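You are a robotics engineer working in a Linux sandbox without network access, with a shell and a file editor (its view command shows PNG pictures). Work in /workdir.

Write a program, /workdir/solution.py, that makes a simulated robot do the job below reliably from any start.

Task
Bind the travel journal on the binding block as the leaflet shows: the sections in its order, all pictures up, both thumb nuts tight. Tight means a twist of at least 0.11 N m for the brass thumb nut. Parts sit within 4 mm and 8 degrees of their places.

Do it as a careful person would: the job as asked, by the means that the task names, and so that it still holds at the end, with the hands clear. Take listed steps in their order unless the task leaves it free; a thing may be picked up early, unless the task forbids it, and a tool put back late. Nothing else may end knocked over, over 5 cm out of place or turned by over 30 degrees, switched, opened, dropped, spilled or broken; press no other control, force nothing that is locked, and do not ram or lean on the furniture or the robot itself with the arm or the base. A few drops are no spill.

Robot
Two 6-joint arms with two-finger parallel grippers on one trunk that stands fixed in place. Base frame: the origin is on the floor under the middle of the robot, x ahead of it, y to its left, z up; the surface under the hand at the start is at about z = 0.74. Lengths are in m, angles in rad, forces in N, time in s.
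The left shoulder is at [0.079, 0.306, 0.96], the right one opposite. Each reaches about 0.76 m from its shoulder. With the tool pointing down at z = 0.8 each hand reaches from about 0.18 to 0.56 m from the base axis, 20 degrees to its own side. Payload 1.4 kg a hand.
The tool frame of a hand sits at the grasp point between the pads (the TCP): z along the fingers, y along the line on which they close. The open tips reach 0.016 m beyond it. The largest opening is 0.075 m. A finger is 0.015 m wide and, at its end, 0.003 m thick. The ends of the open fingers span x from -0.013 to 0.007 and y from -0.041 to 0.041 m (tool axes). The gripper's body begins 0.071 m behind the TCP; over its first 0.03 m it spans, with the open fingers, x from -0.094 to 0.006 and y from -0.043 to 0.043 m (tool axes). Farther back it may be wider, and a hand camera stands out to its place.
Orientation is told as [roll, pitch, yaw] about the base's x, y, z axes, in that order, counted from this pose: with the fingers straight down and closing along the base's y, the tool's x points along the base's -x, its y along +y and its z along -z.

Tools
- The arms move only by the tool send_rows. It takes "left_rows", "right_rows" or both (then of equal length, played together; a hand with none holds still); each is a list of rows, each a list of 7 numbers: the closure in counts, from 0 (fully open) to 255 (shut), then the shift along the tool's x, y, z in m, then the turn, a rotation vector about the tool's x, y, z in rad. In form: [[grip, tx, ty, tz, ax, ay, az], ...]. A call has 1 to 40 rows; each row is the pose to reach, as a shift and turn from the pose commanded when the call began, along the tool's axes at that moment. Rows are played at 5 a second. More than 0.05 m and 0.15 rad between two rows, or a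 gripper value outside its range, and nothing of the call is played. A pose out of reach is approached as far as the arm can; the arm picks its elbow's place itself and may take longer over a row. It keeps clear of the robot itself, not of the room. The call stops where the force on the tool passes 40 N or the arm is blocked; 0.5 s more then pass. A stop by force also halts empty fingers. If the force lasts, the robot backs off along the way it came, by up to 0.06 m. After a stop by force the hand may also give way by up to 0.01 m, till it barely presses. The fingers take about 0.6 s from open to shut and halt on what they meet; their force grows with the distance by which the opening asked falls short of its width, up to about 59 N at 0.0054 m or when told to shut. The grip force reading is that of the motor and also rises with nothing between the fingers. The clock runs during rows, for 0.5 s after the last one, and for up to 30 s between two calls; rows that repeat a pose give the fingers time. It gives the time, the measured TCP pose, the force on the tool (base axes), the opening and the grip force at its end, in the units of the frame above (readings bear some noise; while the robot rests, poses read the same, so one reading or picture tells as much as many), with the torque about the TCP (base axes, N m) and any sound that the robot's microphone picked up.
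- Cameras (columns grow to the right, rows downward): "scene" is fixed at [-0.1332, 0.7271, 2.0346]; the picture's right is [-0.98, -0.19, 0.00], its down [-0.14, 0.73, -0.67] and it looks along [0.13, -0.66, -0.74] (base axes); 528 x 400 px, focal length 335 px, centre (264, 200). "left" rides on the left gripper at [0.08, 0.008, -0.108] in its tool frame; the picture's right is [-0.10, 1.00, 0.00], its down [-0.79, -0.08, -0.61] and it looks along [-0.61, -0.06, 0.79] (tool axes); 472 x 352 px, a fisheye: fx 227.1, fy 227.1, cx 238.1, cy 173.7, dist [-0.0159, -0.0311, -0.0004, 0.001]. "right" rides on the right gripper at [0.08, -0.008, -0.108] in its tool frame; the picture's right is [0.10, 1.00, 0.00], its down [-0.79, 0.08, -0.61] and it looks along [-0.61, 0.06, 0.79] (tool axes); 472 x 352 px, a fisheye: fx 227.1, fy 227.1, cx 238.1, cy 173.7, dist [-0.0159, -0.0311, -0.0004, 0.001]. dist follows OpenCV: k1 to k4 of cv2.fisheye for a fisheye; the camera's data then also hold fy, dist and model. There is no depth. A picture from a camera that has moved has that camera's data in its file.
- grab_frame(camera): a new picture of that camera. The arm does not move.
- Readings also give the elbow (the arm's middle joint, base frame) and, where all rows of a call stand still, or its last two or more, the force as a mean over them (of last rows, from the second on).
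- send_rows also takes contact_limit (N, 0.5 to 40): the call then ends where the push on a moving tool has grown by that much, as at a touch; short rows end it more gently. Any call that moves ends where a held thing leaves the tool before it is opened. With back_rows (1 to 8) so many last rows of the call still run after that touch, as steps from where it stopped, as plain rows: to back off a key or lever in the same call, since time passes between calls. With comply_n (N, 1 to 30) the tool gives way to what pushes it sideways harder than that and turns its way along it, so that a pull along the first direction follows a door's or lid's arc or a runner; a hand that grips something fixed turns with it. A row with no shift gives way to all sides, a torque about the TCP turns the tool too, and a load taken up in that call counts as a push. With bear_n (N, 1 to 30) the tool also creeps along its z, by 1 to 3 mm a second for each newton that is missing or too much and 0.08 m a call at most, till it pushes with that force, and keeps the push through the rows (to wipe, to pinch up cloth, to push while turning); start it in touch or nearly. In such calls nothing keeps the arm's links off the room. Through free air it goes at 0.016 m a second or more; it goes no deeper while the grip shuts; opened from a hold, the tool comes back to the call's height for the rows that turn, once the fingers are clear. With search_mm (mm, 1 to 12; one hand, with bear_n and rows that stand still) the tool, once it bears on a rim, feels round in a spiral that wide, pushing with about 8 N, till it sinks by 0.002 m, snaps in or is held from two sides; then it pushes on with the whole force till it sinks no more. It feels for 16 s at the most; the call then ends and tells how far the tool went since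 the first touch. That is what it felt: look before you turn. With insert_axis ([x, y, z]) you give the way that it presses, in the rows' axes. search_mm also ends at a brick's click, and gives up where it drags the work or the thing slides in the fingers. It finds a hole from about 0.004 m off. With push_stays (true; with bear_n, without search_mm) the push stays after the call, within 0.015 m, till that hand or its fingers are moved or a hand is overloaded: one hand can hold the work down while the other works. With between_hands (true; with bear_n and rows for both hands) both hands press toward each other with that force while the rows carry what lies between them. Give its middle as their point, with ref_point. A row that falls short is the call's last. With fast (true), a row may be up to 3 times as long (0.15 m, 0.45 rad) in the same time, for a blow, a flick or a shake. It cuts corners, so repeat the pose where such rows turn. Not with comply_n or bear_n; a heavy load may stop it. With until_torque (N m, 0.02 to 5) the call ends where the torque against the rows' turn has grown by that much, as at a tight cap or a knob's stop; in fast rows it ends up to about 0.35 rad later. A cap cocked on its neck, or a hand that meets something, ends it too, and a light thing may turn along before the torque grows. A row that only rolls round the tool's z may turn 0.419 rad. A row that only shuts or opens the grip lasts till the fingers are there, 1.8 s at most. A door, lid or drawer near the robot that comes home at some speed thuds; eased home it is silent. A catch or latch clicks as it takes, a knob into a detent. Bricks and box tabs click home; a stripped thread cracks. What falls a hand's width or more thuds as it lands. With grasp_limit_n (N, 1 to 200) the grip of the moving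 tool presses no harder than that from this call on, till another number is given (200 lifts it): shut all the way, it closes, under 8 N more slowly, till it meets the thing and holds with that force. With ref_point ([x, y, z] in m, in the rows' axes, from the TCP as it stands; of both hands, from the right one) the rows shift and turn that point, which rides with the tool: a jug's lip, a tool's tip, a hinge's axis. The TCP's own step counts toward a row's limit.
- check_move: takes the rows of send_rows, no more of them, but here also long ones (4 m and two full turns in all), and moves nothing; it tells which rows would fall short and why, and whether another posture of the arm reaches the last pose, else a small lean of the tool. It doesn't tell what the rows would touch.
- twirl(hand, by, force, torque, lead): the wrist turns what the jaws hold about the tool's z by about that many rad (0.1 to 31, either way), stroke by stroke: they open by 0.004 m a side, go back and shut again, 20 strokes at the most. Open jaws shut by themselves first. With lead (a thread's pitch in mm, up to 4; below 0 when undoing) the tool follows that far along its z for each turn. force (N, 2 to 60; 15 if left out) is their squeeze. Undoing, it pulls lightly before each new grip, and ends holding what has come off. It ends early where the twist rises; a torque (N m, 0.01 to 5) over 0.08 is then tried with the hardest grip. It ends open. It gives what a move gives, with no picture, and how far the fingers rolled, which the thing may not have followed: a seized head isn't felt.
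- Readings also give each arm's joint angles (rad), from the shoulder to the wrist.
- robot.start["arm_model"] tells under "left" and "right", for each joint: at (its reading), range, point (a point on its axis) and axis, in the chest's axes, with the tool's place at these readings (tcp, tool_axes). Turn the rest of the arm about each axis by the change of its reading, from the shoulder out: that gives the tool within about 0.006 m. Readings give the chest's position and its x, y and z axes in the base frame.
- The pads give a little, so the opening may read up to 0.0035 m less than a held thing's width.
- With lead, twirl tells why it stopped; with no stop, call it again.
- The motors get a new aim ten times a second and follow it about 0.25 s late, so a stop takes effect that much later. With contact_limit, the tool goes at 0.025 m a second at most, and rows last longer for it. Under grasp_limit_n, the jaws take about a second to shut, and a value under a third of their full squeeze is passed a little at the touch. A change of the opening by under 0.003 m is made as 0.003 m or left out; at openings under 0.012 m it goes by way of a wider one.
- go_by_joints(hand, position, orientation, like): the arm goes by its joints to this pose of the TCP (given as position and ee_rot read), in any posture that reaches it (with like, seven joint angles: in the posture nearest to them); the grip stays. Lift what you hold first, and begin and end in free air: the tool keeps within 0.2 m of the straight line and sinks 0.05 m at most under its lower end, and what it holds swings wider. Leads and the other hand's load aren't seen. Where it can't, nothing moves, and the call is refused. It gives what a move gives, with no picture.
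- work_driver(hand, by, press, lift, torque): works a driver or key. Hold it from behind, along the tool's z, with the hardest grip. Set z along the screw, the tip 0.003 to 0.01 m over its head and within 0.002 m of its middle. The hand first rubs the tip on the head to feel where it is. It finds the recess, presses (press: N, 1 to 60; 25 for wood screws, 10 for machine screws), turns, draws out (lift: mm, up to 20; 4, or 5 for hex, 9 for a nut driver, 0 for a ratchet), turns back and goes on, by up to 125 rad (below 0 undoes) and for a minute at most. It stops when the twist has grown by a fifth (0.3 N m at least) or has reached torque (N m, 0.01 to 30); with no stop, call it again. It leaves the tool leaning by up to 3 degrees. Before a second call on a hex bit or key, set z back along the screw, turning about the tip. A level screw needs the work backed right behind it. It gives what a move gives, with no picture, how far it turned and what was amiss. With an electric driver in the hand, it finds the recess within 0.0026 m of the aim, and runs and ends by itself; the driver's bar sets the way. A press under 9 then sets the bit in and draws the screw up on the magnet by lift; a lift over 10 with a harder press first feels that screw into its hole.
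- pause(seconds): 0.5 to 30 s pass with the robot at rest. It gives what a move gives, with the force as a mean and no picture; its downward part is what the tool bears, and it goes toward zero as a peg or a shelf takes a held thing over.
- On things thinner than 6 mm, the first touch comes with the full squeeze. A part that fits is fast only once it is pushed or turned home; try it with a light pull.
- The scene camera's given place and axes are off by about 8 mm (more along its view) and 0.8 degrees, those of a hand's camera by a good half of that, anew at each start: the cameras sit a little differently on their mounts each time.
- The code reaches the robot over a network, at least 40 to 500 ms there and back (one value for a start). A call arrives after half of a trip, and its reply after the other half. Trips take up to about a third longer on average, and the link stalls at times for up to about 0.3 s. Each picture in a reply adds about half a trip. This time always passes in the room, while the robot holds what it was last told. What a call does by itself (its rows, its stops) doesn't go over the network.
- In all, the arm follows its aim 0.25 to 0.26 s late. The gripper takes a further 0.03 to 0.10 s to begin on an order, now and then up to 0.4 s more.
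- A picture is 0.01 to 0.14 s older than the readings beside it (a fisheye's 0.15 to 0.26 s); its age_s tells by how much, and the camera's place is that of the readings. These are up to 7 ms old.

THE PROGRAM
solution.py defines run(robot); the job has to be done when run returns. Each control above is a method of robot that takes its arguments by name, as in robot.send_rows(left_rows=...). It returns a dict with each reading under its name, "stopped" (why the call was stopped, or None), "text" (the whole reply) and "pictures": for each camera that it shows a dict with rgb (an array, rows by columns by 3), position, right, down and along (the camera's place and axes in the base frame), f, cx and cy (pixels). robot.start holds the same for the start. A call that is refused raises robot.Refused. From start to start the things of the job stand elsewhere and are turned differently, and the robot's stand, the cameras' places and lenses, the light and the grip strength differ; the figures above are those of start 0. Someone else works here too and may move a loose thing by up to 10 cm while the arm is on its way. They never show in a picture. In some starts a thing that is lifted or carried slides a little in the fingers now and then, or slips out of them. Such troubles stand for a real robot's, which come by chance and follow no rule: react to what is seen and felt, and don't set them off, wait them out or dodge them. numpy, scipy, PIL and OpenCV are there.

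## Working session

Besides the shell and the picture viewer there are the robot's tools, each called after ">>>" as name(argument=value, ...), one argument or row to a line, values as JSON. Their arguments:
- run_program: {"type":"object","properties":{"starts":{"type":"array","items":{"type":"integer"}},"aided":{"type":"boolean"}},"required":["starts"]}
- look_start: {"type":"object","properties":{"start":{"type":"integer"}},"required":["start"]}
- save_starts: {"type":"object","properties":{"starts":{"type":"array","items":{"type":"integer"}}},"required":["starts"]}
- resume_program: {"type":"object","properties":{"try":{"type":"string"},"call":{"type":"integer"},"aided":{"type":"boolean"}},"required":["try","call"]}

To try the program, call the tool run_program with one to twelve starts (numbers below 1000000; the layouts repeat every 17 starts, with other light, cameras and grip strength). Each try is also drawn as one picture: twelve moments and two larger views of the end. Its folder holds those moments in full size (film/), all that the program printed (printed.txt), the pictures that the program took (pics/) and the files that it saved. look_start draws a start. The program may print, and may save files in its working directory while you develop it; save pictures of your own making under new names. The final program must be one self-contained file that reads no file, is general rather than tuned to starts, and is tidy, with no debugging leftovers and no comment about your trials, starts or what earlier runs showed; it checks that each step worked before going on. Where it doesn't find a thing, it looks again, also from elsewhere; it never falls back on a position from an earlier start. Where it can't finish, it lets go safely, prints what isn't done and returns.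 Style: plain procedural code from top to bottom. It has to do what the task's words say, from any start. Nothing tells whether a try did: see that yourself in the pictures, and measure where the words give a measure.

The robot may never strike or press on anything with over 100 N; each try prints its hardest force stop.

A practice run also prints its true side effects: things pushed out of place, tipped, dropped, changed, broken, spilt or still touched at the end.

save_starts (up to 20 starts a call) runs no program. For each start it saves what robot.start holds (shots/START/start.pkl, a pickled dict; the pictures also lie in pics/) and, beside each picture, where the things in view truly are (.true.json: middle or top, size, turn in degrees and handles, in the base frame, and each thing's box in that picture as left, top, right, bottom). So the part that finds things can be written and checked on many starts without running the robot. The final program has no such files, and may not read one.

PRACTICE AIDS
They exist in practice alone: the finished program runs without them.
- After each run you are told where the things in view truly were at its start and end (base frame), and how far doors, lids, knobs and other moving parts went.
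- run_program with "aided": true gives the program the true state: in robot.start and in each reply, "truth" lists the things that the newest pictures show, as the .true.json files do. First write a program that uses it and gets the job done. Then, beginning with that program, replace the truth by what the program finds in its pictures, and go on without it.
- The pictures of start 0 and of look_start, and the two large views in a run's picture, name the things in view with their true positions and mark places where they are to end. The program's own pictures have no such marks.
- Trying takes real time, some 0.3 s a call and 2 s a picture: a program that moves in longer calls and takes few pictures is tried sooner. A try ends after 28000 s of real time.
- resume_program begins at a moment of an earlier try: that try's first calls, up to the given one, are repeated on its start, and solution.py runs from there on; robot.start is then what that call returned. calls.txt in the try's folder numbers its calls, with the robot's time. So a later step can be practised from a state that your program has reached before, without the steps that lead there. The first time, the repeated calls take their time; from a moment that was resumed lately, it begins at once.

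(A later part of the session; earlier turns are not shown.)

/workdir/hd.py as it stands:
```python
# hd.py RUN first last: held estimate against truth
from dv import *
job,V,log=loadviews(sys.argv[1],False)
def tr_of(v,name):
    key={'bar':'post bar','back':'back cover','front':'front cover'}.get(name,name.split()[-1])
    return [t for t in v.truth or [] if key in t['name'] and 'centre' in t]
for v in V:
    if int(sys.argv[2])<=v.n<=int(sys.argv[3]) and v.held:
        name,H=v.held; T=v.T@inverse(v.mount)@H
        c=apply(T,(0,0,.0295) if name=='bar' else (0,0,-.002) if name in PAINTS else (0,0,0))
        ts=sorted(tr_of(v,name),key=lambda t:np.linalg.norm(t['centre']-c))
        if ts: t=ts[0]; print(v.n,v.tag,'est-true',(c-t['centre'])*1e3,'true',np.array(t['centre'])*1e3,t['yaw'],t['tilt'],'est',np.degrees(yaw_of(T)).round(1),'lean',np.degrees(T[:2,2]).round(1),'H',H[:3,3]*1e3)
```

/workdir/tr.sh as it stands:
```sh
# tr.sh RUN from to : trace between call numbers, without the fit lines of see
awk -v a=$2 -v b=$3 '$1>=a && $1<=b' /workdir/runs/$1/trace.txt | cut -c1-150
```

```bash
cd /workdir && cat src/52_finding.py src/45_travel.py; cat dv.py | head -60
```

```text
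# ---------------------------------------------------------------- looking again

def fits_well(fit, seen=0.4):
    return fit.support > 0.6 and fit.seen > seen


def lean_of(T):
    return np.arccos(np.clip(T[2, 2], -1, 1))


def hole_contrast(view, T):
    """How much a plate's holes stand out from it, or None if they are out of sight."""
    contrasts = []
    for hole in HOLES:
        inner, outer = (colour_at(view, apply(T, hole + ring(radius, 0))) for radius in (0.0015, 0.006))
        if inner is not None and outer is not None:
            contrasts.append(np.linalg.norm(inner - outer) / (np.linalg.norm(outer) + 20))
    return np.mean(contrasts) if contrasts else None


def holes_first(view, T):
    """The pose of a plain plate, turned round if its holes show at the other end."""
    turned = T @ flat_pose(0, 0, 0, np.pi)
    here, there = hole_contrast(view, T), hole_contrast(view, turned)
    return turned if here is not None and there is not None and there > 2 * here + 0.08 else T


def see(job, view, name, outline=None, seen=0.4):
    """A thing's pose as this view has it, if it is about where it was last; the arms learn from the sighting."""
    thing, outline = job.things[name], outline or outline_of(name)
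    if name not in FLAT_THINGS:
        fit = fit_small(view, thing.T, kind_of(name), STANDING * (0.5, 0.5, 0.5, 1, 1, 1))
        return fit.T if fit.merit > 0.4 else None
    fit = fit_outline(view, thing.T, outline, STANDING * (1, 1, 0.5, 1, 1, 0.6), (8, 5, 3, 2, 2))
    if not fits_well(fit, seen):
        return None
    if not thing.level:
        return fit.T
    free = fit_outline(view, fit.T, outline, 3 * CLOSE, (3, 2))
    if distance(fit.T, thing.T) > 0.004 or abs(wrap(yaw_of(fit.T) - yaw_of(thing.T))) > 0.02:
        thing = job.things[name] = thing_at(levelled(fit.T, thing.T[2, 3]), level=True)
    note_sighting(job, view, free, thing)
    calibrate(job, 1)
    fit = fit_outline(placed(view), thing.T, outline, STANDING * (1, 1, 0.5, 1, 1, 0.6), (4, 2.5, 2))
    return levelled(fit.T, fit.T[2, 3])


def resting(job, T, kind):
    """A small part's pose, moved to the nearest height at which such a part rests there."""
    floors = (TABLE_Z, BOARD_Z, PEG_Z) if kind == "washer" else (TABLE_Z, BOARD_Z)
    if any((np.abs(apply(inverse(rest), T[:3, 3])[:2]) < rest_boxes(name)[0][1][:2]).all() for name, rest in job.rests.items()):
        floors = (TRAY_Z, REST_Z)
    steps = np.array(floors) - TABLE_Z + table_height(T, kind) - T[2, 3]
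    step = steps[np.abs(steps).argmin()]
    return shifted(T, UP * step) if abs(step) < 0.0045 else T


def inspect_small(job, name):
    """Looks at a small part from two sides; False if it is not to be seen near its last place."""
    kind, thing, sightings = kind_of(name), job.things[name], []
    others = [other for other in job.things if other != name and other not in FLAT_THINGS]
    for swing in (-0.75, 0.75, 0):
        middle = apply(thing.T, corners_of(name).mean(0))
        view = past_things(job, look_at(job, middle, 0.07 if kind == "bar" else 0.05, swing), others)
        fits = [fit_small(view, thing.T, kind)] + spot_small(past_things(job, view, FLAT_THINGS), kind)
        fit = max(fits, key=lambda fit: fit.merit - 2 * distance(fit.T, thing.T))
        if fit.merit > 0.5 and distance(fit.T, thing.T) < 0.16:
            sightings.append((view, fit))
            place = agreed_places(sightings, kind)[0]
            thing.T = resting(job, place.T, kind)
            if (place.misses < 0.004).sum() > 1:
                if kind == "bar":
                    for view, _ in sightings[-2:]:
                        thing.T = fit_small(view, thing.T, kind, (0.001, 0.001, 0.001, 0.03, 0.03, 0.03)).T
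                return True
        elif not sightings and swing > 0:
            break
    return False


def plate_places(view, name, heights):
    """The poses at which a picture shows this plate."""
    fits = [spot_flat(view, name, z, 2 * ROUGH) for z in heights]
    return sorted([fit for fit in fits if fit], key=lambda fit: -fit.count)


def inspect_plate(job, name):
    """Looks at a plate from above; False if it is not to be seen near its last place."""
    for swing in (0, 0.75):
        last = job.things[name].T
        view = look_at(job, last[:3, 3], 0.09, swing)
        fit = fit_outline(view, last, outline_of(name), ROUGH, (10, 7, 5, 3, 2, 2))
        fits = [fit] if fit.support > 0.7 and fit.seen > 0.55 else plate_places(view, name, (last[2, 3], REST_Z))
        if fits:
            T = holes_first(view, fits[0].T) if name == "back" else fits[0].T
            tops = [floor + thickness(name) for floor in (REST_Z, TABLE_Z) if abs(floor + thickness(name) - T[2, 3]) < 0.003]
            level = bool(tops) and lean_of(T) < 0.03
            job.things[name] = thing_at(levelled(slid_to(view, T, tops[0]), tops[0]) if level else T, level)
            if distance(T, last) < 0.05:
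                return True
    return False


def views_round(job, point):
    return [look_at(job, point + offset, 0.12, swing) for offset, swing in (
        ((0, 0, 0), 0), ((-0.03, 0.06, 0), 1.1), ((-0.03, -0.06, 0), -1.1), ((-0.1, 0, 0), 0))]


def likely_places(job, views, name):
    if name in PAINTS:
        fits = [fit for view in views for fit in plate_places(view, name, (TABLE_Z + 0.01, BLOCK_Z + 0.015))]
        return [fit.T for fit in sorted(fits, key=lambda fit: -fit.count)[:2]]
    others = [other for other in job.things if other != name]
    places = small_places(job, views, kind_of(name), others)[:2]
    places += small_places(job, views, kind_of(name), [other for other in others if other not in FLAT_THINGS])[:2]
    return [place.T for place in places if place.weight > 0.4]


def find(job, name):
    """Makes sure where a thing is: it looks where the thing was, then round that place, then everywhere."""
    inspect = inspect_plate if name in PAINTS else inspect_small
    if name in job.things and (job.things[name].sure or inspect(job, name)):
        job.things[name].sure = True
        return
    last = job.things.pop(name, None)
    for search in range(0 if last else 1, 3):
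        views = survey_views(job, (0.05 * (search - 1), 0, 0)) if search else views_round(job, np.r_[last.T[:2, 3], REST_Z])
        for T in likely_places(job, views, name):
            job.things[name] = thing_at(T)
            if inspect(job, name):
                return
            del job.things[name]
    raise RuntimeError("the %s is not to be found" % name)


def stack_height(job):
    return sum(thickness(name) for name, thing in job.things.items() if name in PAINTS and thing.on_block is not None)


def note_on_block(job, name, T):
    """Notes that a part has its place, given in the block's frame."""
    job.things[name] = thing_at(job.things["block"].T @ T)
    job.things[name].on_block = T


def see_block(job, view):
    """The block's pose as this view has it; what lies on the block goes with it."""
    loaded = "bar" in job.things and job.things["bar"].on_block is not None
    clear = past_load(view)
    if loaded:
        clear = without(clear, apply(job.things["block"].T, box_corners((-0.087, -0.031, 0), (0.087, 0.031, stack_height(job)))))
    B = see(job, clear, "block", block_outline(not loaded), 0.15)
    placed(view)
    for thing in job.things.values():
        if thing.on_block is not None:
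            thing.T = job.things["block"].T @ thing.on_block
    return B


def find_block(job):
    """Finds the block again, by the top plate once it bears one."""
    stack = [name for name, thing in job.things.items() if name in PAINTS and thing.on_block is not None]
    top = max(stack, key=lambda name: job.things[name].on_block[2, 3]) if stack else "block"
    for swing, away in ((0, 0.1), (0.75, 0.14), (-0.75, 0.14)):
        view = look_at(job, job.things[top].T[:3, 3], away, swing)
        if see_block(job, view) is not None:
            job.things["block"].sure = True
            return
        fit = spot_flat(view, top, job.things[top].T[2, 3], CLOSE)
        if fit:
            turned = abs(wrap(yaw_of(fit.T) - yaw_of(job.things["block"].T))) > np.pi / 2
            job.things["block"] = thing_at(levelled(fit.T @ flat_pose(0, 0, 0, np.pi * turned), BLOCK_Z), level=True)
    raise RuntimeError("the block is not to be found")


# ---------------------------------------------------------------- getting about

TRAVEL_Z = 0.845


def along_lines(corners, step):
    return np.vstack([np.linspace(a, b, 2 + int(np.linalg.norm(np.subtract(b, a)) / step))
                      for a, b in zip(corners[:-1], corners[1:])])


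FINGER_HULL = along_lines(np.vstack([FINGER_OUTLINE, FINGER_ROOT, FINGER_OUTLINE[:1], FINGER_OUTLINE[-1:]]), 0.007)
BODY_HULL = np.vstack([patch(-0.1, 0.006, -0.044, 0.044, 0.015) + (0, 0, -0.069),
                       patch(0.088, 0.088, -0.022, 0.022, 0.015) + (0, 0, -0.1),
                       patch(0.105, 0.105, -0.022, 0.022, 0.015) + (0, 0, -0.118)])


def hand_points(opening):
    """Points on the hull of the fingers, the gripper and its camera, in the tool's frame."""
    finger = FINGER_HULL + (0, opening / 2, 0)
    return np.vstack([finger, finger * (1, -1, 1), BODY_HULL])


def load_points(arm):
    points = hand_points(arm.opening)
    return points if arm.held is None else np.vstack([points, apply(arm.held.T, arm.held.points)])


def within_reach(arm, T):
    """The pose drawn toward the shoulder as far as the elbow needs, or away from the robot's body."""
    for _ in range(60):
        q = joints_at(arm, T)
        if q[2] < JOINT_LOW[2]:
            T = shifted(T, -0.002 * np.array([np.cos(q[0]), np.sin(q[0]), 0]))
        elif T[0, 3] < 0.35 and body_room(arm, q, max(arm.gap, arm.opening)) < -0.002:
            T = shifted(T, (0.002, 0, 0))
        else:
            break
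    return T


def raised(arm, T, height):
    """The pose lifted till the hand and its load are above the height."""
    return within_reach(arm, shifted(T, UP * max(height - apply(T, load_points(arm))[:, 2].min(), 0)))


def travel(job, arm, goal, height=TRAVEL_Z, rest=2):
    """Goes up, across by the joints and down again; the other arm makes way first."""
    other = job.arms[HANDS[1 - HANDS.index(arm.hand)]]
    if SIDE[arm.hand] * goal[1, 3] < 0.4 and SIDE[other.hand] * tool_of(other)[1, 3] < 0.3:
        park(job, other)
    pace = 0.2 if arm.held is None else 0.14
    start = tool_of(arm)
    first, last = raised(arm, start, height), raised(arm, goal, height)
    q0, q1 = joints_at(arm, first), joints_at(arm, last)
    if joint_room(joints_at(arm, goal)) < -0.06:
        raise RuntimeError("a pose is out of the %s arm's reach" % arm.hand)
    length = max(1.15 * np.linalg.norm(difference(last, first)[:3]), 0.33 * np.abs(q1 - q0).max(),
                 0.33 * np.linalg.norm(difference(last, first)[3:]), 1e-6)
    path = straight_path(arm, start, first, 0.6 * pace) if first[2, 3] - start[2, 3] > 0.002 else []
    path += [joints_at(arm, raised(arm, tool_at(arm, q0 + share * (q1 - q0)), height)) for share in eased(length, pace / 5)]
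    path += straight_path(arm, last, goal, 0.5 * pace) if last[2, 3] - goal[2, 3] > 0.002 else []
    follow(job, arm, path, rest)


def hand_pose(x, y, z, yaw=0.0, pitch=0.0, roll=0.0):
    """A tool pose turned by yaw and then leant about the base's x and y."""
    return pose((x, y, z), turn((roll, pitch, 0)) @ turn((0, 0, yaw)) @ TOOL_DOWN)


def park(job, arm):
    side = SIDE[arm.hand]
    travel(job, arm, hand_pose(0.24, 0.45 * side, 0.93, 0.6 * side), rest=0)


def hand_turn(yaw, tilt, roll=0.0):
    """A tool turned by yaw; tilt then lowers the camera's side and roll one finger."""
    return turn((0, 0, yaw)) @ turn((roll, 0, 0)) @ turn((0, -tilt, 0)) @ TOOL_DOWN


def bearing(arm, point):
    """The direction and level distance of a point from the arm's shoulder."""
    offset = point[:2] - (SHOULDER_X, SIDE[arm.hand] * SHOULDER_Y)
    return np.arctan2(offset[1], offset[0]), np.linalg.norm(offset)


# ---------------------------------------------------------------- keeping clear of things

TABLE_CELL = 0.003
TABLE_POINTS = np.stack(np.meshgrid(*[np.arange(a, b, TABLE_CELL) for a, b in WORK_AREA.T], [TABLE_Z], indexing="ij"), -1)[:, :, 0]
LIKE_TABLE = like_paint(np.array((110, 117, 91)), 0.5, 1.45, 0.05)


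def rest_boxes(name):
    """The floor and the two rails under a plate's first place; the sections' rests join up to racks."""
    half, foot = 0.044 if name in SECTION_PAINTS else 0.035, TABLE_Z - REST_Z
    return [((-0.062, -half, foot), (0.062, half, TRAY_Z - REST_Z)),
            ((-0.059, -half, foot), (-0.047, half, 0)), ((0.047, -half, foot), (0.059, half, 0))]


def obstacles(job, ignore=(), rests=True):
    """The boxes of all that is known to stand on the table."""
    boxes = [(thing.T, box) for name, thing in job.things.items() if name not in ignore for box in boxes_of(name)]
    boxes += [(rest, box) for name, rest in job.rests.items() if rests for box in rest_boxes(name)]
    return Record(into=np.array([inverse(T) for T, _ in boxes]), low=np.array([[box[0]] for _, box in boxes]),
                  high=np.array([[box[1]] for _, box in boxes]))


def clearance(boxes, points):
    """How far each point is from the nearest box."""
    local = apply(boxes.into, points)
    outside = np.maximum(boxes.low - local, local - boxes.high)
    return (np.linalg.norm(np.maximum(outside, 0), axis=2) + np.minimum(outside.max(2), 0)).min(0)


def hand_fits(boxes, T, gap, spare=0.0):
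    """Whether the hand is clear of the table and the boxes; the fingertips may come nearest."""
    local = hand_points(gap)
    points = apply(T, local)
    needed = spare + np.interp(local[:, 2], (-0.06, -0.02, 0.012), (0.008, 0.004, 0.0002))
    low = points[:, 2] < TRAVEL_Z + spare
    return bool((points[:, 2] - TABLE_Z > needed).all() and (clearance(boxes, points[low]) > needed[low]).all())


def note_bare_table(job, view):
    """Adds a view's votes on where the table is bare; a vote against counts less, as a thing hides more than its foot."""
    pixels = project(view, TABLE_POINTS)
    colours = sample(cv2.blur(view.image, (2, 2)), pixels)
    shown = (np.linalg.norm(TABLE_POINTS - view.T[:3, 3], axis=-1) < 0.42) & (sample(view.clear, pixels) > 0.99)
    hues = colours[..., ::2] / (colours[..., 1:2] + 0.01)
    likely = shown & (LIKE_TABLE(colours) > 0.2)
    if likely.sum() > 500:
        likely &= np.linalg.norm(hues - np.median(hues[likely], 0), axis=-1) < 0.07
        job.bare += np.where(likely, 1, -0.6) * shown


def is_bare(job, points):
    """Whether bare table was seen under each point."""
    cells = np.round((points[..., :2] - WORK_AREA[0]) / TABLE_CELL).astype(int)
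    cells = np.clip(cells, 0, np.array(job.bare.shape) - 1)
    return job.bare[cells[..., 0], cells[..., 1]] > 0


def look_at(job, point, away, swing=0.0):
    """A picture with the point in front of a camera, at least this far beyond the fingers."""
    options = []
    for arm in job.arms.values():
        views = [(pose(point - R @ (0.006, 0, gap), R), 1.2 * abs(tilt) + 0.8 * abs(yaw - swing) + 12 * (gap - away))
                 for yaw in np.linspace(-1.5, 1.5, 9) for tilt in (-0.2, 0, 0.2, 0.4, 0.6)
                 for R in [hand_turn(bearing(arm, point)[0] + yaw, tilt)] for gap in away + np.arange(0, 0.3, 0.025)]
        _, rooms = room_at(arm, np.array([T for T, _ in views]))
        options += [(cost + bearing(arm, point)[1] + 50 * max(0.08 - room, 0), arm, T) for (T, cost), room in zip(views, rooms)]
    boxes = obstacles(job)
    for _, arm, T in sorted(options, key=lambda option: option[0]):
        if apply(T, hand_points(FULL_OPENING))[:, 2].min() > TABLE_Z + 0.035 and hand_fits(boxes, T, FULL_OPENING, 0.015):
            arm.gap = FULL_OPENING
            travel(job, arm, T)
            view = look(job, arm)
            note_bare_table(job, view)
            return view
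    raise RuntimeError("there is no room to look")
import glob,pickle,sys
for f in sorted(glob.glob('/workdir/src/*.py')): exec(compile(open(f).read(),f,'exec'))
np.set_printoptions(linewidth=220,suppress=True,precision=2)
def nominal(h):
    R=Rotation.from_rotvec([-0.4967,-0.5476,1.6012] if h=='left' else [-0.5334,-0.4838,1.4155]).as_matrix()
    return pose((0.08,0.008*SIDE[h],-0.108),R)
def oldviews(d):
    log=pickle.load(open(f'/workdir/runs/{d}/log.pkl','rb')); last=log[0][2]; V=[]; prev={h:None for h in HANDS}; cmd={}
    for n,k,r in log:
        if r and 'left_position' in r: last=r
        if n=='cmd': cmd[k['h']]=pose(k['p'],k['R'])
        if n=='grab_frame':
            h=k['camera']; pic=r['pictures'][h]; Tt=read_pose(last,h)
            V.append(Record(hand=h,rgb=pic['rgb'],image=pic['rgb'].astype(np.float32)/110,lens=make_lens(pic),opening=last[h+'_opening'],tool=Tt,q=joints_for(h,Tt),qc=joints_for(h,cmd[h]),reply=last))
    M={}
    for h in HANDS:
        w=[v for v in V if v.hand==h and v.tool[2,3]>1.1 and v.opening>0.07]
        if w: M[h],s=find_mount(w[0],nominal(h),w[0].opening); print(d,h,difference(M[h],nominal(h))*1e3,round(s,2))
        else: M[h]=nominal(h)
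    for v in V: v.mount=M[v.hand]; v.T=v.tool@v.mount; v.clear=clear_mask(v.lens,v.mount,v.opening)
    return V
def draw(view,items,sc=3,box=None,mask=True):
    rgb=view.rgb.copy()
    if mask: rgb[...,2]=np.where(view.clear>0,rgb[...,2],np.maximum(rgb[...,2],110))
    im=cv2.resize(rgb[...,::-1],None,fx=sc,fy=sc,interpolation=cv2.INTER_CUBIC)
    for uv,col in items:
        for u in np.reshape(uv,(-1,2)): cv2.circle(im,tuple(np.round(((u+0.5)*sc-0.5)*16).astype(int).tolist()),16,col,-1,cv2.LINE_AA,shift=4)
    if box is not None: x,y,w,h=[int(b*sc) for b in box]; im=im[max(y,0):y+h,max(x,0):x+w]
    return np.ascontiguousarray(im[::-1,::-1])
def fitpts(view,f):
    if not f.count: return []
    return [(f.found.pixels[f.good],(0,255,0)),(f.found.pixels[~f.good],(0,0,255))]
def sheet(ims,out,cols):
    H=max(i.shape[0] for i in ims); W=max(i.shape[1] for i in ims)
    ims=[cv2.copyMakeBorder(i,0,H-i.shape[0]+2,0,W-i.shape[1]+2,0) for i in ims]
    while len(ims)%cols: ims.append(np.zeros_like(ims[0]))
    cv2.imwrite(out,np.vstack([np.hstack(ims[i:i+cols]) for i in range(0,len(ims),cols)]))
COLS=[(200,0,0),(0,140,0),(0,0,220),(160,0,160),(0,140,200),(120,120,0),(0,0,0),(120,120,120)]
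def plot(series,w=300,h=260,title='',line=True):
    im=np.full((h,w,3),255,np.uint8); X=np.concatenate([s[0] for s in series]); Y=np.concatenate([s[1] for s in series])
    x0,x1,y0,y1=X.min(),X.max()+1e-9,Y.min(),Y.max()+1e-9
    f=lambda x,y:(int(30+(x-x0)/(x1-x0)*(w-36)),int(h-16-(y-y0)/(y1-y0)*(h-30)))
    def ticks(a,b):
        s=10**np.floor(np.log10((b-a)/2.5)); s*=[1,2,5][int(np.searchsorted([2,5],(b-a)/2.5/s))]; return np.arange(np.ceil(a/s),b/s)*s
    for t in ticks(x0,x1): cv2.line(im,f(t,y0),f(t,y1),(220,220,220)); cv2.putText(im,f'{t:g}',(f(t,y0)[0]-8,h-3),0,0.35,(0,0,0))
    for t in ticks(y0,y1): cv2.line(im,f(x0,t),f(x1,t),(220,220,220)); cv2.putText(im,f'{t:g}',(1,f(x0,t)[1]+3),0,0.35,(0,0,0))
    for k,(x,y) in enumerate(series):
        P=[f(a,b) for a,b in zip(x,y)]
        if line: cv2.polylines(im,[np.array(P)],False,COLS[k%8],1,cv2.LINE_AA)
        for p in P: cv2.circle(im,p,1+(not line),COLS[k%8],-1)
    cv2.putText(im,title,(34,11),0,0.4,(0,0,0)); return im
def rect(view,P,z,u0,u1,v0,v1,res=0.00025,grid=10):
    U,W=np.meshgrid(np.arange(u0,u1,res)+res/2,np.arange(v1,v0,-res)-res/2); uv=project(view,apply(P,np.stack([U,W,U*0+z],-1)))
    im=cv2.remap(view.rgb,uv.astype(np.float32),None,cv2.INTER_CUBIC)[...,::-1].copy(); ov=im.copy()
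    for x in range(int(np.ceil(u0*1000/grid))*grid,int(u1*1000)+1,grid):
        c=int(round((x/1000-u0)/res)); cv2.line(ov,(c,0),(c,9999),(255,255,255) if x else (0,255,255))
        if x%(2*grid)==0: cv2.putText(im,str(x),(c+2,10),0,0.4,(255,255,255));cv2.putText(ov,str(x),(c+2,10),0,0.4,(255,255,255))
    for y in range(int(np.ceil(v0*1000/grid))*grid,int(v1*1000)+1,grid):
        c=int(round((v1-y/1000)/res)); cv2.line(ov,(0,c),(9999,c),(255,255,255) if y else (0,255,255))
        if y%(2*grid)==0: cv2.putText(im,str(y),(2,c-2),0,0.4,(255,255,255));cv2.putText(ov,str(y),(2,c-2),0,0.4,(255,255,255))
```

```bash
cd /workdir && ./tr.sh 022_start14 322 331; ./tr.sh 022_start6 376 399 | grep -v fit_outline; python hd.py 022_start6 376 399;  python hd.py 022_start5 390 556 | cut -c1-150
```

```text
377 pick:second nut est-true [ 0.32 -0.67  0.94] true [ 261. -353.  765.] 176.0 0 est -0.3 lean [-0.4 -0. ] H [-3.03  0.   12.07]
379 look_at_block:second nut est-true [ 1.08 -0.43  0.36] true [388. 143. 842.] 102.0 0 est -74.9 lean [-0.1  0.6] H [-3.   -0.12 12.09]
385 line_up:second nut est-true [ 1.78 -0.23  0.78] true [390. 145. 835.] 102.0 0 est -74.8 lean [0.  0.1] H [-2.7  -0.39 12.19]
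391 line_up:second nut est-true [-0.63  3.09  1.51] true [391. 140. 832.] 101.0 7 est -74.9 lean [0.  0.3] H [ 0.69 -0.4  13.39]
395 line_up:second nut est-true [-3.17  6.09  3.26] true [395. 137. 831.] 101.0 14 est -74.9 lean [-0.3  0.2] H [ 5.09 -0.4  15.59]
391 pick:first washer est-true [-0.15 -1.55 -0.47] true [ 338. -347.  778.] 94.0 1 est 0.3 lean [ 0.1 -0.1] H [-0.01  0.    9.64]
394 look_at_block:first washer est-true [-0.19  0.26  0.37] true [379.  90. 844.] -26.0 1 est -119.2 lean [ 0.2 -0.5] H [-1.16  0.16  9.64]
400 line_up:first washer est-true [-0.78 -0.9   0.03] true [383.  90. 833.] -26.0 6 est -119.2 lean [-0.6  0.3] H [-1.42  0.09  9.63]
403 look_at_block:first washer est-true [0.82 0.48 1.65] true [379.  90. 842.] -27.0 5 est -119.6 lean [-0.3 -0.7] H [-1.32  0.1   9.62]
409 line_up:first washer est-true [0.88 0.55 0.33] true [385.  93. 844.] -29.0 10 est -119.6 lean [-0.5  0.6] H [-1.32  0.09  9.62]
415 line_up:first washer est-true [ 0.54 -1.14  0.28] true [379.  91. 832.] -29.0 3 est -119.3 lean [-0.2  0. ] H [-1.21  0.18  9.61]
418 look_at_block:first washer est-true [0.58 0.01 0.55] true [379.  92. 843.] -29.0 2 est -119.4 lean [-0.2 -0.7] H [-1.3   0.03  9.61]
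424 line_up:first washer est-true [-0.21  0.25  0.37] true [383.  85. 830.] -29.0 3 est -119.6 lean [-0.7  0.7] H [-1.25  0.1   9.61]
441 pick:second washer est-true [ 1.77 -0.27  0.44] true [ 287. -349.  778.] 98.0 1 est 0.6 lean [ 0.1 -0.1] H [-0.62  0.   10.11]
443 look_at_block:second washer est-true [ 0.68 -0.87  0.49] true [342.  90. 843.] 68.0 1 est -29.4 lean [-0.  -0.4] H [ 0.42 -0.1  10.12]
449 line_up:second washer est-true [-0.76 -0.96  1.36] true [346.  86. 829.] 68.0 2 est -29.7 lean [-0.5  0.4] H [ 0.24 -0.04 10.12]
452 look_at_block:second washer est-true [-0.28 -0.14  1.69] true [346.  88. 842.] 68.0 1 est -29.7 lean [-0.2 -0.4] H [ 0.36  0.11 10.12]
458 line_up:second washer est-true [ 0.03 -0.62  0.9 ] true [347.  92. 835.] 68.0 3 est -29.8 lean [-1.4 -0.1] H [ 0.48  0.16 10.11]
461 look_at_block:second washer est-true [ 1.12 -0.18  1.31] true [343.  92. 850.] 68.0 2 est -29.6 lean [-0.6 -1.1] H [ 0.34  0.08 10.12]
467 line_up:second washer est-true [-0.87 -1.06  0.58] true [348.  87. 831.] 68.0 3 est -29.5 lean [-0.9 -0. ] H [ 0.35  0.2  10.12]
485 pick:first nut est-true [0.27 1.9  1.19] true [233. -67. 768.] -7.0 0 est 0.1 lean [-0.1 -0.2] H [-1.93  0.   12.01]
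487 look_at_block:first nut est-true [0.26 0.31 0.99] true [379.  89. 845.] -21.0 0 est -14.2 lean [-0.1  0. ] H [-1.88 -0.15 12.01]
493 line_up:first nut est-true [-0.16 -0.45  0.5 ] true [382.  87. 835.] -21.0 1 est -14.4 lean [-0.4  0.7] H [-1.82 -0.12 12.01]
496 look_at_block:first nut est-true [-0.79  0.71  1.97] true [381.  87. 845.] -21.0 0 est -14.5 lean [-0.1 -0.2] H [-1.82 -0.14 12.01]
502 line_up:first nut est-true [-0.31 -0.37  0.9 ] true [381.  89. 834.] -21.0 0 est -14.7 lean [-0.1  0.1] H [-1.82 -0.19 12.01]
505 look_at_block:first nut est-true [-0.39  1.1   1.21] true [380.  88. 843.] -22.0 0 est -14.7 lean [ 0.1 -0. ] H [-1.82 -0.13 12.01]
511 line_up:first nut est-true [-1.11 -0.05  0.1 ] true [385.  86. 835.] -21.0 1 est -14.6 lean [-0.5  0.4] H [-1.82 -0.18 12.01]
528 pick:second nut est-true [-0.58  0.68  1.39] true [ 475. -456.  765.] 52.0 0 est 1.1 lean [-0.3  0.1] H [-2.89  0.   11.36]
530 look_at_block:second nut est-true [ 0.21 -0.27  1.15] true [340.  91. 846.] 82.0 1 est 30.9 lean [ 0.2 -0.4] H [-3.9  -0.07 11.36]
536 line_up:second nut est-true [-0.39 -0.76  0.67] true [347.  87. 836.] 81.0 0 est 30.4 lean [-0.9  0.4] H [-4.07 -0.12 11.36]
539 look_at_block:second nut est-true [ 0.04 -0.23  2.37] true [344.  88. 843.] 81.0 1 est 30.4 lean [-0.  -0.1] H [-4.09 -0.18 11.36]
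545 line_up:second nut est-true [-1.09 -0.27  1.69] true [346.  87. 834.] 81.0 1 est 30.2 lean [-0.9 -0.3] H [-3.76  0.05 11.36]
548 look_at_block:second nut est-true [ 0.23 -0.32  2.22] true [344.  89. 844.] 81.0 0 est 30.1 lean [-0.1 -0.3] H [-3.95 -0.1  11.36]
554 line_up:second nut est-true [-0.65 -0.68  0.23] true [347.  85. 834.] 81.0 1 est 30.5 lean [-0.8  0.5] H [-3.8   0.14 11.36]bash: ./tr.sh: Permission denied
bash: ./tr.sh: Permission denied
```

```bash
cd /workdir && chmod +x tr.sh; cat src/30_arms.py; ./tr.sh 022_start14 322 331; ./tr.sh 022_start6 376 399 | grep -v fit_outline;  ./tr.sh 022_start5 394 425 | grep  "settle\|lower\|fit_outline"
```

```text
# ---------------------------------------------------------------- moving the soft arms

FULL_OPENING = 0.075
GEAR_PLAY = 1e-3 * np.array([3.5, 0, 0, 3, 1, 2])
WORK_POSTURE = np.array([0.0, 0.6, 1.55, 1.0, np.pi / 2, 0.0])
JOINT_GIVE = 1e-3 * np.array([0, 3.7, -8.4, -14.3, -25.8, 0])


def camera_pose(picture):
    axes = np.array([picture["right"], picture["down"], picture["along"]]).T
    return pose(picture["position"], turn(turn_of(axes)))


def new_arm(hand, start):
    tool = read_pose(start, hand)
    picture = start["pictures"][hand]
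    mount = inverse(tool) @ camera_pose(picture)
    return Record(hand=hand, q=joints_for(hand, tool), play=np.zeros(6), command=tool, sense=np.zeros(6),
                  gap=FULL_OPENING, opening=FULL_OPENING, twist=0.0, berth=0.022, held=None, mount=mount, told_mount=mount,
                  lens=make_lens(picture), offsets=np.zeros(6), shift=np.zeros(3), wrist=np.eye(4))


def tool_at(arm, q):
    """Where the fingers truly are when the joints read q."""
    return shifted(forward(arm.hand, q + arm.offsets + JOINT_GIVE * (q - WORK_POSTURE)), arm.shift) @ arm.wrist


def tool_of(arm):
    return tool_at(arm, arm.q + arm.play)


def joints_at(arm, T):
    q = joints_for(arm.hand, shifted(T @ inverse(arm.wrist), -arm.shift)) - arm.offsets
    return WORK_POSTURE + (q - WORK_POSTURE) / (1 + JOINT_GIVE)


def joint_room(q):
    """How far the joint nearest to its limit is from it."""
    return np.minimum(q - JOINT_LOW, JOINT_HIGH - q).min(-1)


def body_room(arm, q, gap=FULL_OPENING):
    """How far the hand may still come toward the robot's crossbeam and shoulders."""
    tips = gap / 2 + 0.0035
    corners = [(x, side * y, z) for side in (1, -1) for x, y, z in (
        (0.006, tips, 0.016), (-0.006, tips, 0.016), (0.006, tips + 0.014, -0.035), (-0.114, 0.045, -0.035), (0.095, 0.012, -0.121),
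        (-0.053, 0.063, -0.054), (0.001, 0.063, -0.054), (-0.053, 0.063, -0.067), (0.001, 0.063, -0.067))]
    x, y, z = np.moveaxis(apply(forward(arm.hand, q), corners), -1, 0)
    beam = np.linalg.norm(np.maximum([x - 0.149, np.abs(y) - 0.426, np.abs(z - 0.8245) - 0.0285], 0), axis=0)
    shoulder = np.linalg.norm([x - SHOULDER_X, np.abs(y) - SHOULDER_Y, np.maximum(z - 1.0, 0)], axis=0) - 0.05
    return np.minimum(beam, shoulder).min(-1) - arm.berth


def room_at(arm, poses, gap=FULL_OPENING):
    """The joint angles for many poses, and the room that is left there; a millimetre from the body counts as 0.02 rad."""
    q = joints_at(arm, poses)
    room = joint_room(q)
    near = (poses[..., 0, 3] < 0.35) & (room > -0.1)
    room[near] = np.minimum(room[near], 20 * body_room(arm, q[near], gap))
    return q, room


def friction(hand, q):
    """How far each joint sags past its command, and how far it trails it."""
    wrist = chain(hand, q)[2][4]
    out = np.hypot(wrist[0] - SHOULDER_X, wrist[1] - SIDE[hand] * SHOULDER_Y) - 0.4
    return (1e-3 * np.array([0, 3 + 12 * out, 2.5, 0, 0, 0]),
            1e-3 * np.array([5.8, 22.5 + 62 * out, 12.5, 9, 10, 8.5]))


def take_up_play(arm, q):
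    arm.play = np.clip(arm.play - (q - arm.q), -GEAR_PLAY, GEAR_PLAY)
    arm.q = q


def take_readings(job, reply):
    for hand, arm in job.arms.items():
        take_up_play(arm, joints_for(hand, read_pose(reply, hand)))
        arm.opening, arm.twist = reply[hand + "_opening"], reply[hand + "_ft_torque"][2]


def pin_command(job, arm):
    """Commands the pose that the arm has, so that the commanded pose is known again."""
    arm.command = forward(arm.hand, np.clip(arm.q - friction(arm.hand, arm.q)[0], JOINT_LOW - 0.03, JOINT_HIGH + 0.03))
    angles = Rotation.from_matrix(arm.command[:3, :3] @ TOOL_DOWN).as_euler("xyz")
    try:
        take_readings(job, job.robot.go_by_joints(hand=arm.hand, position=arm.command[:3, 3].tolist(),
                                                  orientation=angles.tolist()))
    except job.robot.Refused:
        take_readings(job, job.robot.pause(seconds=0.5))
    arm.sense = np.zeros(6)


def send(job, arm, commands, **options):
    """Plays commanded poses, one a row. Returns why the robot stopped, or None."""
    poses = [arm.command]
    for T in commands:
        step = difference(T, poses[-1])
        count = int(max(np.linalg.norm(step[:3]) / 0.048, np.linalg.norm(step[3:]) / 0.145)) + 1
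        poses += [between(poses[-1], T, k / count) for k in range(1, count + 1)]
    grip = float(np.clip(255 * (1 - arm.gap / FULL_OPENING), 0, 255))
    poses = poses[1:]
    while poses:
        rows = []
        for T in poses[:40]:
            relative = inverse(arm.command) @ T
            rows.append([grip] + relative[:3, 3].tolist() + turn_of(relative[:3, :3]).tolist())
            if np.linalg.norm(rows[-1][4:]) > 2.8:
                break
        reply = job.robot.send_rows(**{arm.hand + "_rows": rows}, **options)
        arm.command, poses = poses[len(rows) - 1], poses[len(rows):]
        take_readings(job, reply)
        if reply["stopped"] or "out of reach" in reply["text"]:
            arm.berth += 0.003 * ("robot's body" in reply["text"])
            pin_command(job, arm)
            return reply["stopped"] or "a pose was out of reach"
    return None


def follow(job, arm, path, rest=2, **options):
    """Leads the arm along joint angles, commanding each joint ahead by its friction."""
    level, sense = arm.q + arm.play, np.zeros(6)
    levels, senses = [level], [sense]
    for q in path:
        moving = np.abs(q - level) > 0.002
        sense = np.where(moving, np.sign(q - level), sense)
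        level = np.where(moving | (sense * (q - level) > 0), q, level)
        levels.append(level)
        senses.append(sense)
    commands = []
    for level, sense, coming in zip(levels, senses, senses[1:] + senses[-1:]):
        sag, band = friction(arm.hand, level)
        lead = np.where(coming != sense, 0.7 * coming, sense)
        motor = level + np.where(lead == 0, -arm.play, lead * (band + GEAR_PLAY))
        commands.append(forward(arm.hand, np.clip(motor - sag, JOINT_LOW - (0, 0, 0.1, 0.04, 0.04, 0.035), JOINT_HIGH + 0.035)))
    for level in levels[1:len(levels) // 2]:
        take_up_play(arm, level)
    arm.sense = senses[-1]
    stopped = send(job, arm, commands + commands[-1:] * rest, **options)
    if stopped:
        raise RuntimeError("the %s arm was stopped: %s" % (arm.hand, stopped))


def eased(length, limit):
    """Shares of a way, one a row, that start and end gently; length and limit are in the same unit."""
    count = int(np.ceil(length / limit))
    steps = np.minimum(np.minimum(np.arange(1, count + 3), np.arange(count + 2, 0, -1)) ** 1.5 / 5, 1)
    return np.cumsum(steps) / steps.sum()


def straight_path(arm, start, goal, speed):
    step = difference(goal, start)
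    length = max(np.linalg.norm(step[:3]), 0.2 * np.linalg.norm(step[3:]), 1e-6)
    return [joints_at(arm, between(start, goal, share)) for share in eased(length, speed / 5)]


def move(job, arm, *goals, speed=0.05, rest=2):
    """Moves the fingers in straight lines through the poses."""
    path, start = [], tool_of(arm)
    for goal in goals:
        path += straight_path(arm, start, goal, speed)
        start = goal
    if min(joint_room(q) for q in path) < min(-0.06, joint_room(arm.q) - 0.03):
        raise RuntimeError("a pose is out of the %s arm's reach" % arm.hand)
    follow(job, arm, path, rest)


def settle(job, arm, goal, point=(0, 0, 0.012), within=(0.0007, 0.001, 0.02, 0.012), tries=5):
    """Corrects what friction left: within holds the level, height, tilt and turn errors allowed at a point of the tool."""
    allowed = np.array(within)[[0, 0, 1, 2, 2, 3]]
    goal = goal @ pose(point)
    for attempt in range(tries + 1):
        q = arm.q + arm.play
        now = tool_at(arm, q) @ pose(point)
        error = difference(goal, now) / allowed
        if attempt == tries or max(np.hypot(*error[:2]), np.abs(error[2:]).max()) < 1:
            return max(np.hypot(*error[:2]), np.abs(error[2:]).max())
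        slopes = np.array([difference(tool_at(arm, q + 1e-4 * e) @ pose(point), now) / 1e-4 for e in np.eye(6)]).T
        slopes /= allowed[:, None]
        stiff = 1 / np.array([0.01, 0.012, 0.02, 0.02, 0.02, 0.03]) ** 2
        for _ in range(2):
            step = np.linalg.solve(slopes.T @ slopes + np.diag(stiff), slopes.T @ error)
            idle = np.linalg.norm(slopes * step, axis=0) < 0.4
            stiff = np.where(idle, 1e12, stiff)
        sag, band = friction(arm.hand, q)
        sense = np.where(idle, 0, np.sign(step))
        fresh = q + step - sag + sense * (band + GEAR_PLAY)
        further = np.clip(joints_for(arm.hand, arm.command) + 0.9 * step, fresh - 0.005, fresh + 0.005)
        motor = np.where(idle, arm.q - sag, np.where(sense == arm.sense, further, fresh))
        arm.sense = sense
        command = forward(arm.hand, np.clip(motor, JOINT_LOW - (0, 0, 0.1, 0.04, 0.04, 0.035), JOINT_HIGH + 0.035))
        stopped = send(job, arm, [command] * 2)
        if stopped:
            raise RuntimeError("the %s arm was stopped: %s" % (arm.hand, stopped))


def set_grip(job, arm, gap, force=None, rows=2):
    """Opens or shuts the fingers to a gap while the joints stay where they are."""
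    arm.gap, arm.sense = gap, np.zeros(6)
    still = forward(arm.hand, arm.q - friction(arm.hand, arm.q)[0])
    send(job, arm, [still] * rows, **({"grasp_limit_n": force} if force else {}))


def look(job, arm):
    picture = job.robot.grab_frame(camera=arm.hand)["pictures"][arm.hand]
    take_up_play(arm, (arm.q + joints_for(arm.hand, camera_pose(picture) @ inverse(arm.told_mount))) / 2)
    return placed(Record(arm=arm, q=arm.q + arm.play, lens=arm.lens, image=picture["rgb"].astype(np.float32) / GREY,
                         clear=clear_mask(arm.lens, arm.mount, arm.opening)))


def placed(view):
    """Sets the view's camera pose by what is now known of the arm."""
    view.T = tool_at(view.arm, view.q) @ view.arm.mount
    return view


# ---------------------------------------------------------------- learning where the hands truly are

# Per arm: six joint offsets, the fingers' error in the work posture, and a shift and turn of the hand.
ERROR_SPREAD = np.array([0.012, 0.018, 0.018, 0.06, 0.04, 0.06, 0.003, 0.003, 0.008] + [0.0012] * 3 + [0.006] * 3)
POSE_NOISE = np.diag([0.0007] * 3 + [0.004] * 3) ** 2


def set_errors(arm, errors):
    arm.offsets = errors[:6]
    arm.shift = errors[6:9] + (forward(arm.hand, WORK_POSTURE) - forward(arm.hand, WORK_POSTURE + arm.offsets))[:3, 3]
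    arm.wrist = pose(errors[9:12], turn(errors[12:]))


def note_sighting(job, view, fit, place):
    """Keeps a sighting of a thing that lies level; place is shared by all sightings of it at that spot."""
    weight = fit.info @ np.linalg.inv(3 * np.eye(6) + POSE_NOISE @ fit.info)
    job.sightings.append(Record(arm=view.arm, q=view.q, seen=inverse(view.T @ inverse(view.arm.mount)) @ fit.T,
                                weight=(weight + weight.T) / 2, place=place))


def calibrate(job, rounds=2):
    """Finds the arms' errors and the things' places that agree best with all sightings."""
    places = list({id(s.place): s.place for s in job.sightings}.values())
    column = {id(place): 30 + 3 * k for k, place in enumerate(places)}
    home = {hand: jacobian(hand, WORK_POSTURE)[:3] for hand in HANDS}
    prior = np.r_[np.tile(ERROR_SPREAD ** -2.0, 2), np.ones(3 * len(places))]
    for _ in range(rounds):
        normal, slope = np.diag(prior), -prior * np.r_[job.errors, np.zeros(3 * len(places))]
        for s in job.sightings:
            _, axes, points = chain(s.arm.hand, s.q + s.arm.offsets)
            tool = tool_at(s.arm, s.q)
            thing, R = tool @ s.seen, tool[:3, :3]
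            slopes = np.zeros((6, 18))
            slopes[:, :6] = np.vstack([np.cross(axes, thing[:3, 3] - s.arm.shift - points).T - home[s.arm.hand], np.transpose(axes)])
            slopes[:3, 6:9], slopes[:3, 9:12] = np.eye(3), R
            slopes[:, 12:15] = np.vstack([np.cross(R.T, thing[:3, 3] - tool[:3, 3]).T, R])
            slopes[[0, 1, 5], [15, 16, 17]] = -1
            error = difference(s.place.T, thing)
            weight = s.weight / (1 + error @ s.weight @ error / 25)
            at = np.r_[15 * HANDS.index(s.arm.hand) + np.arange(15), column[id(s.place)] + np.arange(3)]
            normal[np.ix_(at, at)] += slopes.T @ weight @ slopes
            slope[at] += slopes.T @ weight @ error
        step = np.linalg.solve(normal, slope)
        job.errors = job.errors + step[:30]
        for k, hand in enumerate(HANDS):
            set_errors(job.arms[hand], job.errors[15 * k:15 * k + 15])
        for place in places:
            x, y, yaw = step[column[id(place)]:][:3]
            place.T = nudged(place.T, np.array([x, y, 0, 0, 0, yaw]))
 322    741  fit_small  -> fit s0.76 v1.00 m0.71 <369.2 91.9 813.7 y-74.2 l0.0>
 322    741 ## checkpoint 13
 322    741 put_nut first nut [-73.  18.   0.]
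 322    741  inspect_small first nut
 324    748   fit_small  -> fit s0.00 v1.00 m0.00 <209.1 -135.4 747.5 y-0.1 l0.0>
 327    761   fit_small  -> fit s0.89 v1.00 m0.89 <210.6 -133.5 751.2 y-0.1 l0.0>
 330    774   fit_small  -> fit s0.84 v1.00 m0.84 <207.6 -136.7 748.7 y0.5 l0.0>
 330    774   inspect_small -> False
 377    852   see_held  -> 0.000133
 377    852   pick -> True
 379    860  see_held  -> 0.0004633
 379    860  see block 0.15 -> <407.8 69.8 769.8 y-91.4 l0.0>
 379    860  see_posts  -> (,<407.5 69.9 769.9 y-91.5 l0.0>)
 384    868  settle  -> 2.347
 385    868  see_held  -> 0.004599
 390    875  settle  -> 1.218
 391    875  see_held  -> 0.005849
 394    880  settle  -> 0.9576
 395    880  see_held  -> 0.006355
 396    884  lower  -> -0.001745
 399    888  fit_small  -> fit s0.34 v1.00 m0.00 <392.1 143.2 827.2 y-91.6 l0.0>
 394    834  fit_outline  -> fit s0.95 v0.43 m0.00 <364.6 12.8 769.3 y-89.1 l0.2>
 394    834  fit_outline  -> fit s0.95 v0.43 m0.00 <364.8 13.2 769.4 y-89.1 l1.1>
 394    834  fit_outline  -> fit s0.95 v0.43 m0.00 <364.8 12.6 769.4 y-89.1 l0.1>
 394    834  fit_outline  -> fit s1.00 v0.50 m0.00 <364.5 86.0 765.4 y-89.2 l0.1>
 399    841  settle  -> 4.819
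 401    844  lower  -> 0.007671
 403    847  fit_outline  -> fit s0.98 v0.43 m0.00 <365.0 12.9 770.2 y-89.2 l0.2>
 403    847  fit_outline  -> fit s0.98 v0.43 m0.00 <365.3 13.8 770.6 y-89.2 l1.4>
 403    847  fit_outline  -> fit s0.98 v0.43 m0.00 <365.1 12.8 770.2 y-89.2 l0.2>
 403    847  fit_outline  -> fit s1.00 v0.56 m0.00 <364.9 85.8 766.2 y-89.6 l0.1>
 408    853  settle  -> 13.29
 414    860  settle  -> 5.24
 416    863  lower  -> 0.005831
 418    865  fit_outline  -> fit s0.96 v0.41 m0.00 <365.4 12.9 770.5 y-89.1 l0.2>
 418    865  fit_outline  -> fit s0.96 v0.41 m0.00 <365.6 13.2 770.7 y-89.1 l0.7>
 418    865  fit_outline  -> fit s0.96 v0.41 m0.00 <365.4 12.8 770.5 y-89.1 l0.2>
 418    865  fit_outline  -> fit s0.75 v0.50 m0.00 <364.3 85.9 766.5 y-89.1 l0.0>
 423    872  settle  -> 2.053
 425    875  lower  -> 0.002993
```

```bash
cd /workdir && for s in 5 6 14 16; do grep "settle" runs/022_start$s/trace.txt | awk '{v=$NF; n++; if (v>1) a++; if (v>2) b++; if (v>4) c++} END {print n, a, b, c}'; done; cat lg.py; python lg.py 022_start5 394 416
```

```text
80 38 20 7
37 14 8 3
29 7 5 1
41 34 28 14
# lg.py RUN first last : calls with joint readings
from dv import *
D=pickle.load(open(f'/workdir/runs/{sys.argv[1]}/dev.pkl','rb'))
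for n,name,k,r in D['log']:
    if int(sys.argv[2])<=n<=int(sys.argv[3]):
        h=[x for x in HANDS if x+'_rows' in k or k.get('hand')==x or k.get('camera')==x]; h=h[0] if h else 'left'
        if h+'_position' not in r: print(n,name); continue
        print(n,name,h[0],len(k.get(h+'_rows',[])),'t',r['time'],'p',np.array(r[h+'_position'])*1e3,'q',joints_for(h,read_pose(r,h)),'F',r[h+'_contact_force'],'o',r[h+'_opening'],r['stopped'] or '', r['text'][:300] if len(sys.argv)>4 else '')
394 grab_frame
395 send_rows r 7 t 837.0 p [379.4  85.5 841.5] q [0.81 1.07 0.75 1.39 1.63 1.85] F [-2.9, -2.8, 0.0] o 0.0168  
396 send_rows r 2 t 838.0 p [382.   83.  841.1] q [0.81 1.07 0.76 1.38 1.63 1.85] F [0.6, -0.2, 1.2] o 0.0168  
397 send_rows r 2 t 839.1 p [383.   81.9 838.1] q [0.81 1.08 0.75 1.39 1.64 1.85] F [-1.8, -1.5, 0.1] o 0.0168  
398 send_rows r 2 t 840.1 p [381.7  79.  839.9] q [0.81 1.07 0.76 1.4  1.64 1.85] F [2.0, 1.7, -1.2] o 0.0168  
399 send_rows r 2 t 841.1 p [385.4  82.6 841.4] q [0.81 1.07 0.75 1.38 1.64 1.85] F [-1.2, -0.5, -0.2] o 0.0168  
400 grab_frame
401 send_rows r 11 t 844.3 p [382.1  84.9 836.7] q [0.8  1.06 0.8  1.34 1.61 1.84] F [2.2, 3.8, 0.3] o 0.0168  
402 send_rows r 8 t 846.6 p [382.1  83.2 851.9] q [0.8  1.04 0.78 1.38 1.61 1.84] F [0.9, 0.3, -1.4] o 0.0168  
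403 grab_frame
404 send_rows r 7 t 848.9 p [383.   86.  842.8] q [0.8  1.05 0.79 1.35 1.6  1.84] F [-1.0, -1.1, 0.4] o 0.0168  
405 send_rows r 2 t 850.0 p [381.5  82.7 835.7] q [0.8  1.07 0.79 1.36 1.61 1.84] F [-2.7, -3.1, 0.4] o 0.0168  
406 send_rows r 2 t 851.2 p [385.3  85.3 849.6] q [0.8  1.07 0.73 1.4  1.61 1.84] F [-0.5, -0.5, -0.9] o 0.0168  
407 send_rows r 2 t 852.3 p [384.2  83.9 835.6] q [0.8  1.11 0.71 1.41 1.61 1.84] F [-3.4, -2.5, 1.1] o 0.0166  
408 send_rows r 2 t 853.4 p [388.4  86.5 853.1] q [0.8  1.12 0.62 1.47 1.62 1.84] F [-2.2, -0.6, -1.1] o 0.0166  
409 grab_frame
410 send_rows r 8 t 855.9 p [381.8  83.3 841.9] q [0.75 1.   0.91 1.25 1.47 1.79] F [0.7, 1.6, -0.1] o 0.0166  
411 send_rows r 2 t 857.0 p [386.2  82.7 840.6] q [0.75 1.   0.91 1.24 1.47 1.79] F [-2.1, -2.1, 0.6] o 0.0166  
412 send_rows r 2 t 858.0 p [385.4  80.  841. ] q [0.75 1.   0.92 1.25 1.48 1.79] F [1.4, 1.4, 0.6] o 0.0166  
413 send_rows r 2 t 859.1 p [378.   83.6 839. ] q [0.76 1.   0.92 1.25 1.48 1.79] F [0.1, 1.0, 0.7] o 0.0166  
414 send_rows r 2 t 860.1 p [382.7  83.3 840.8] q [0.76 1.   0.92 1.25 1.48 1.79] F [-0.8, -1.0, -0.3] o 0.0166  
415 grab_frame
416 send_rows r 10 t 863.0 p [383.1  86.  835.7] q [0.75 1.01 0.93 1.22 1.46 1.8 ] F [-2.2, -1.5, 2.1] o 0.0166  
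```

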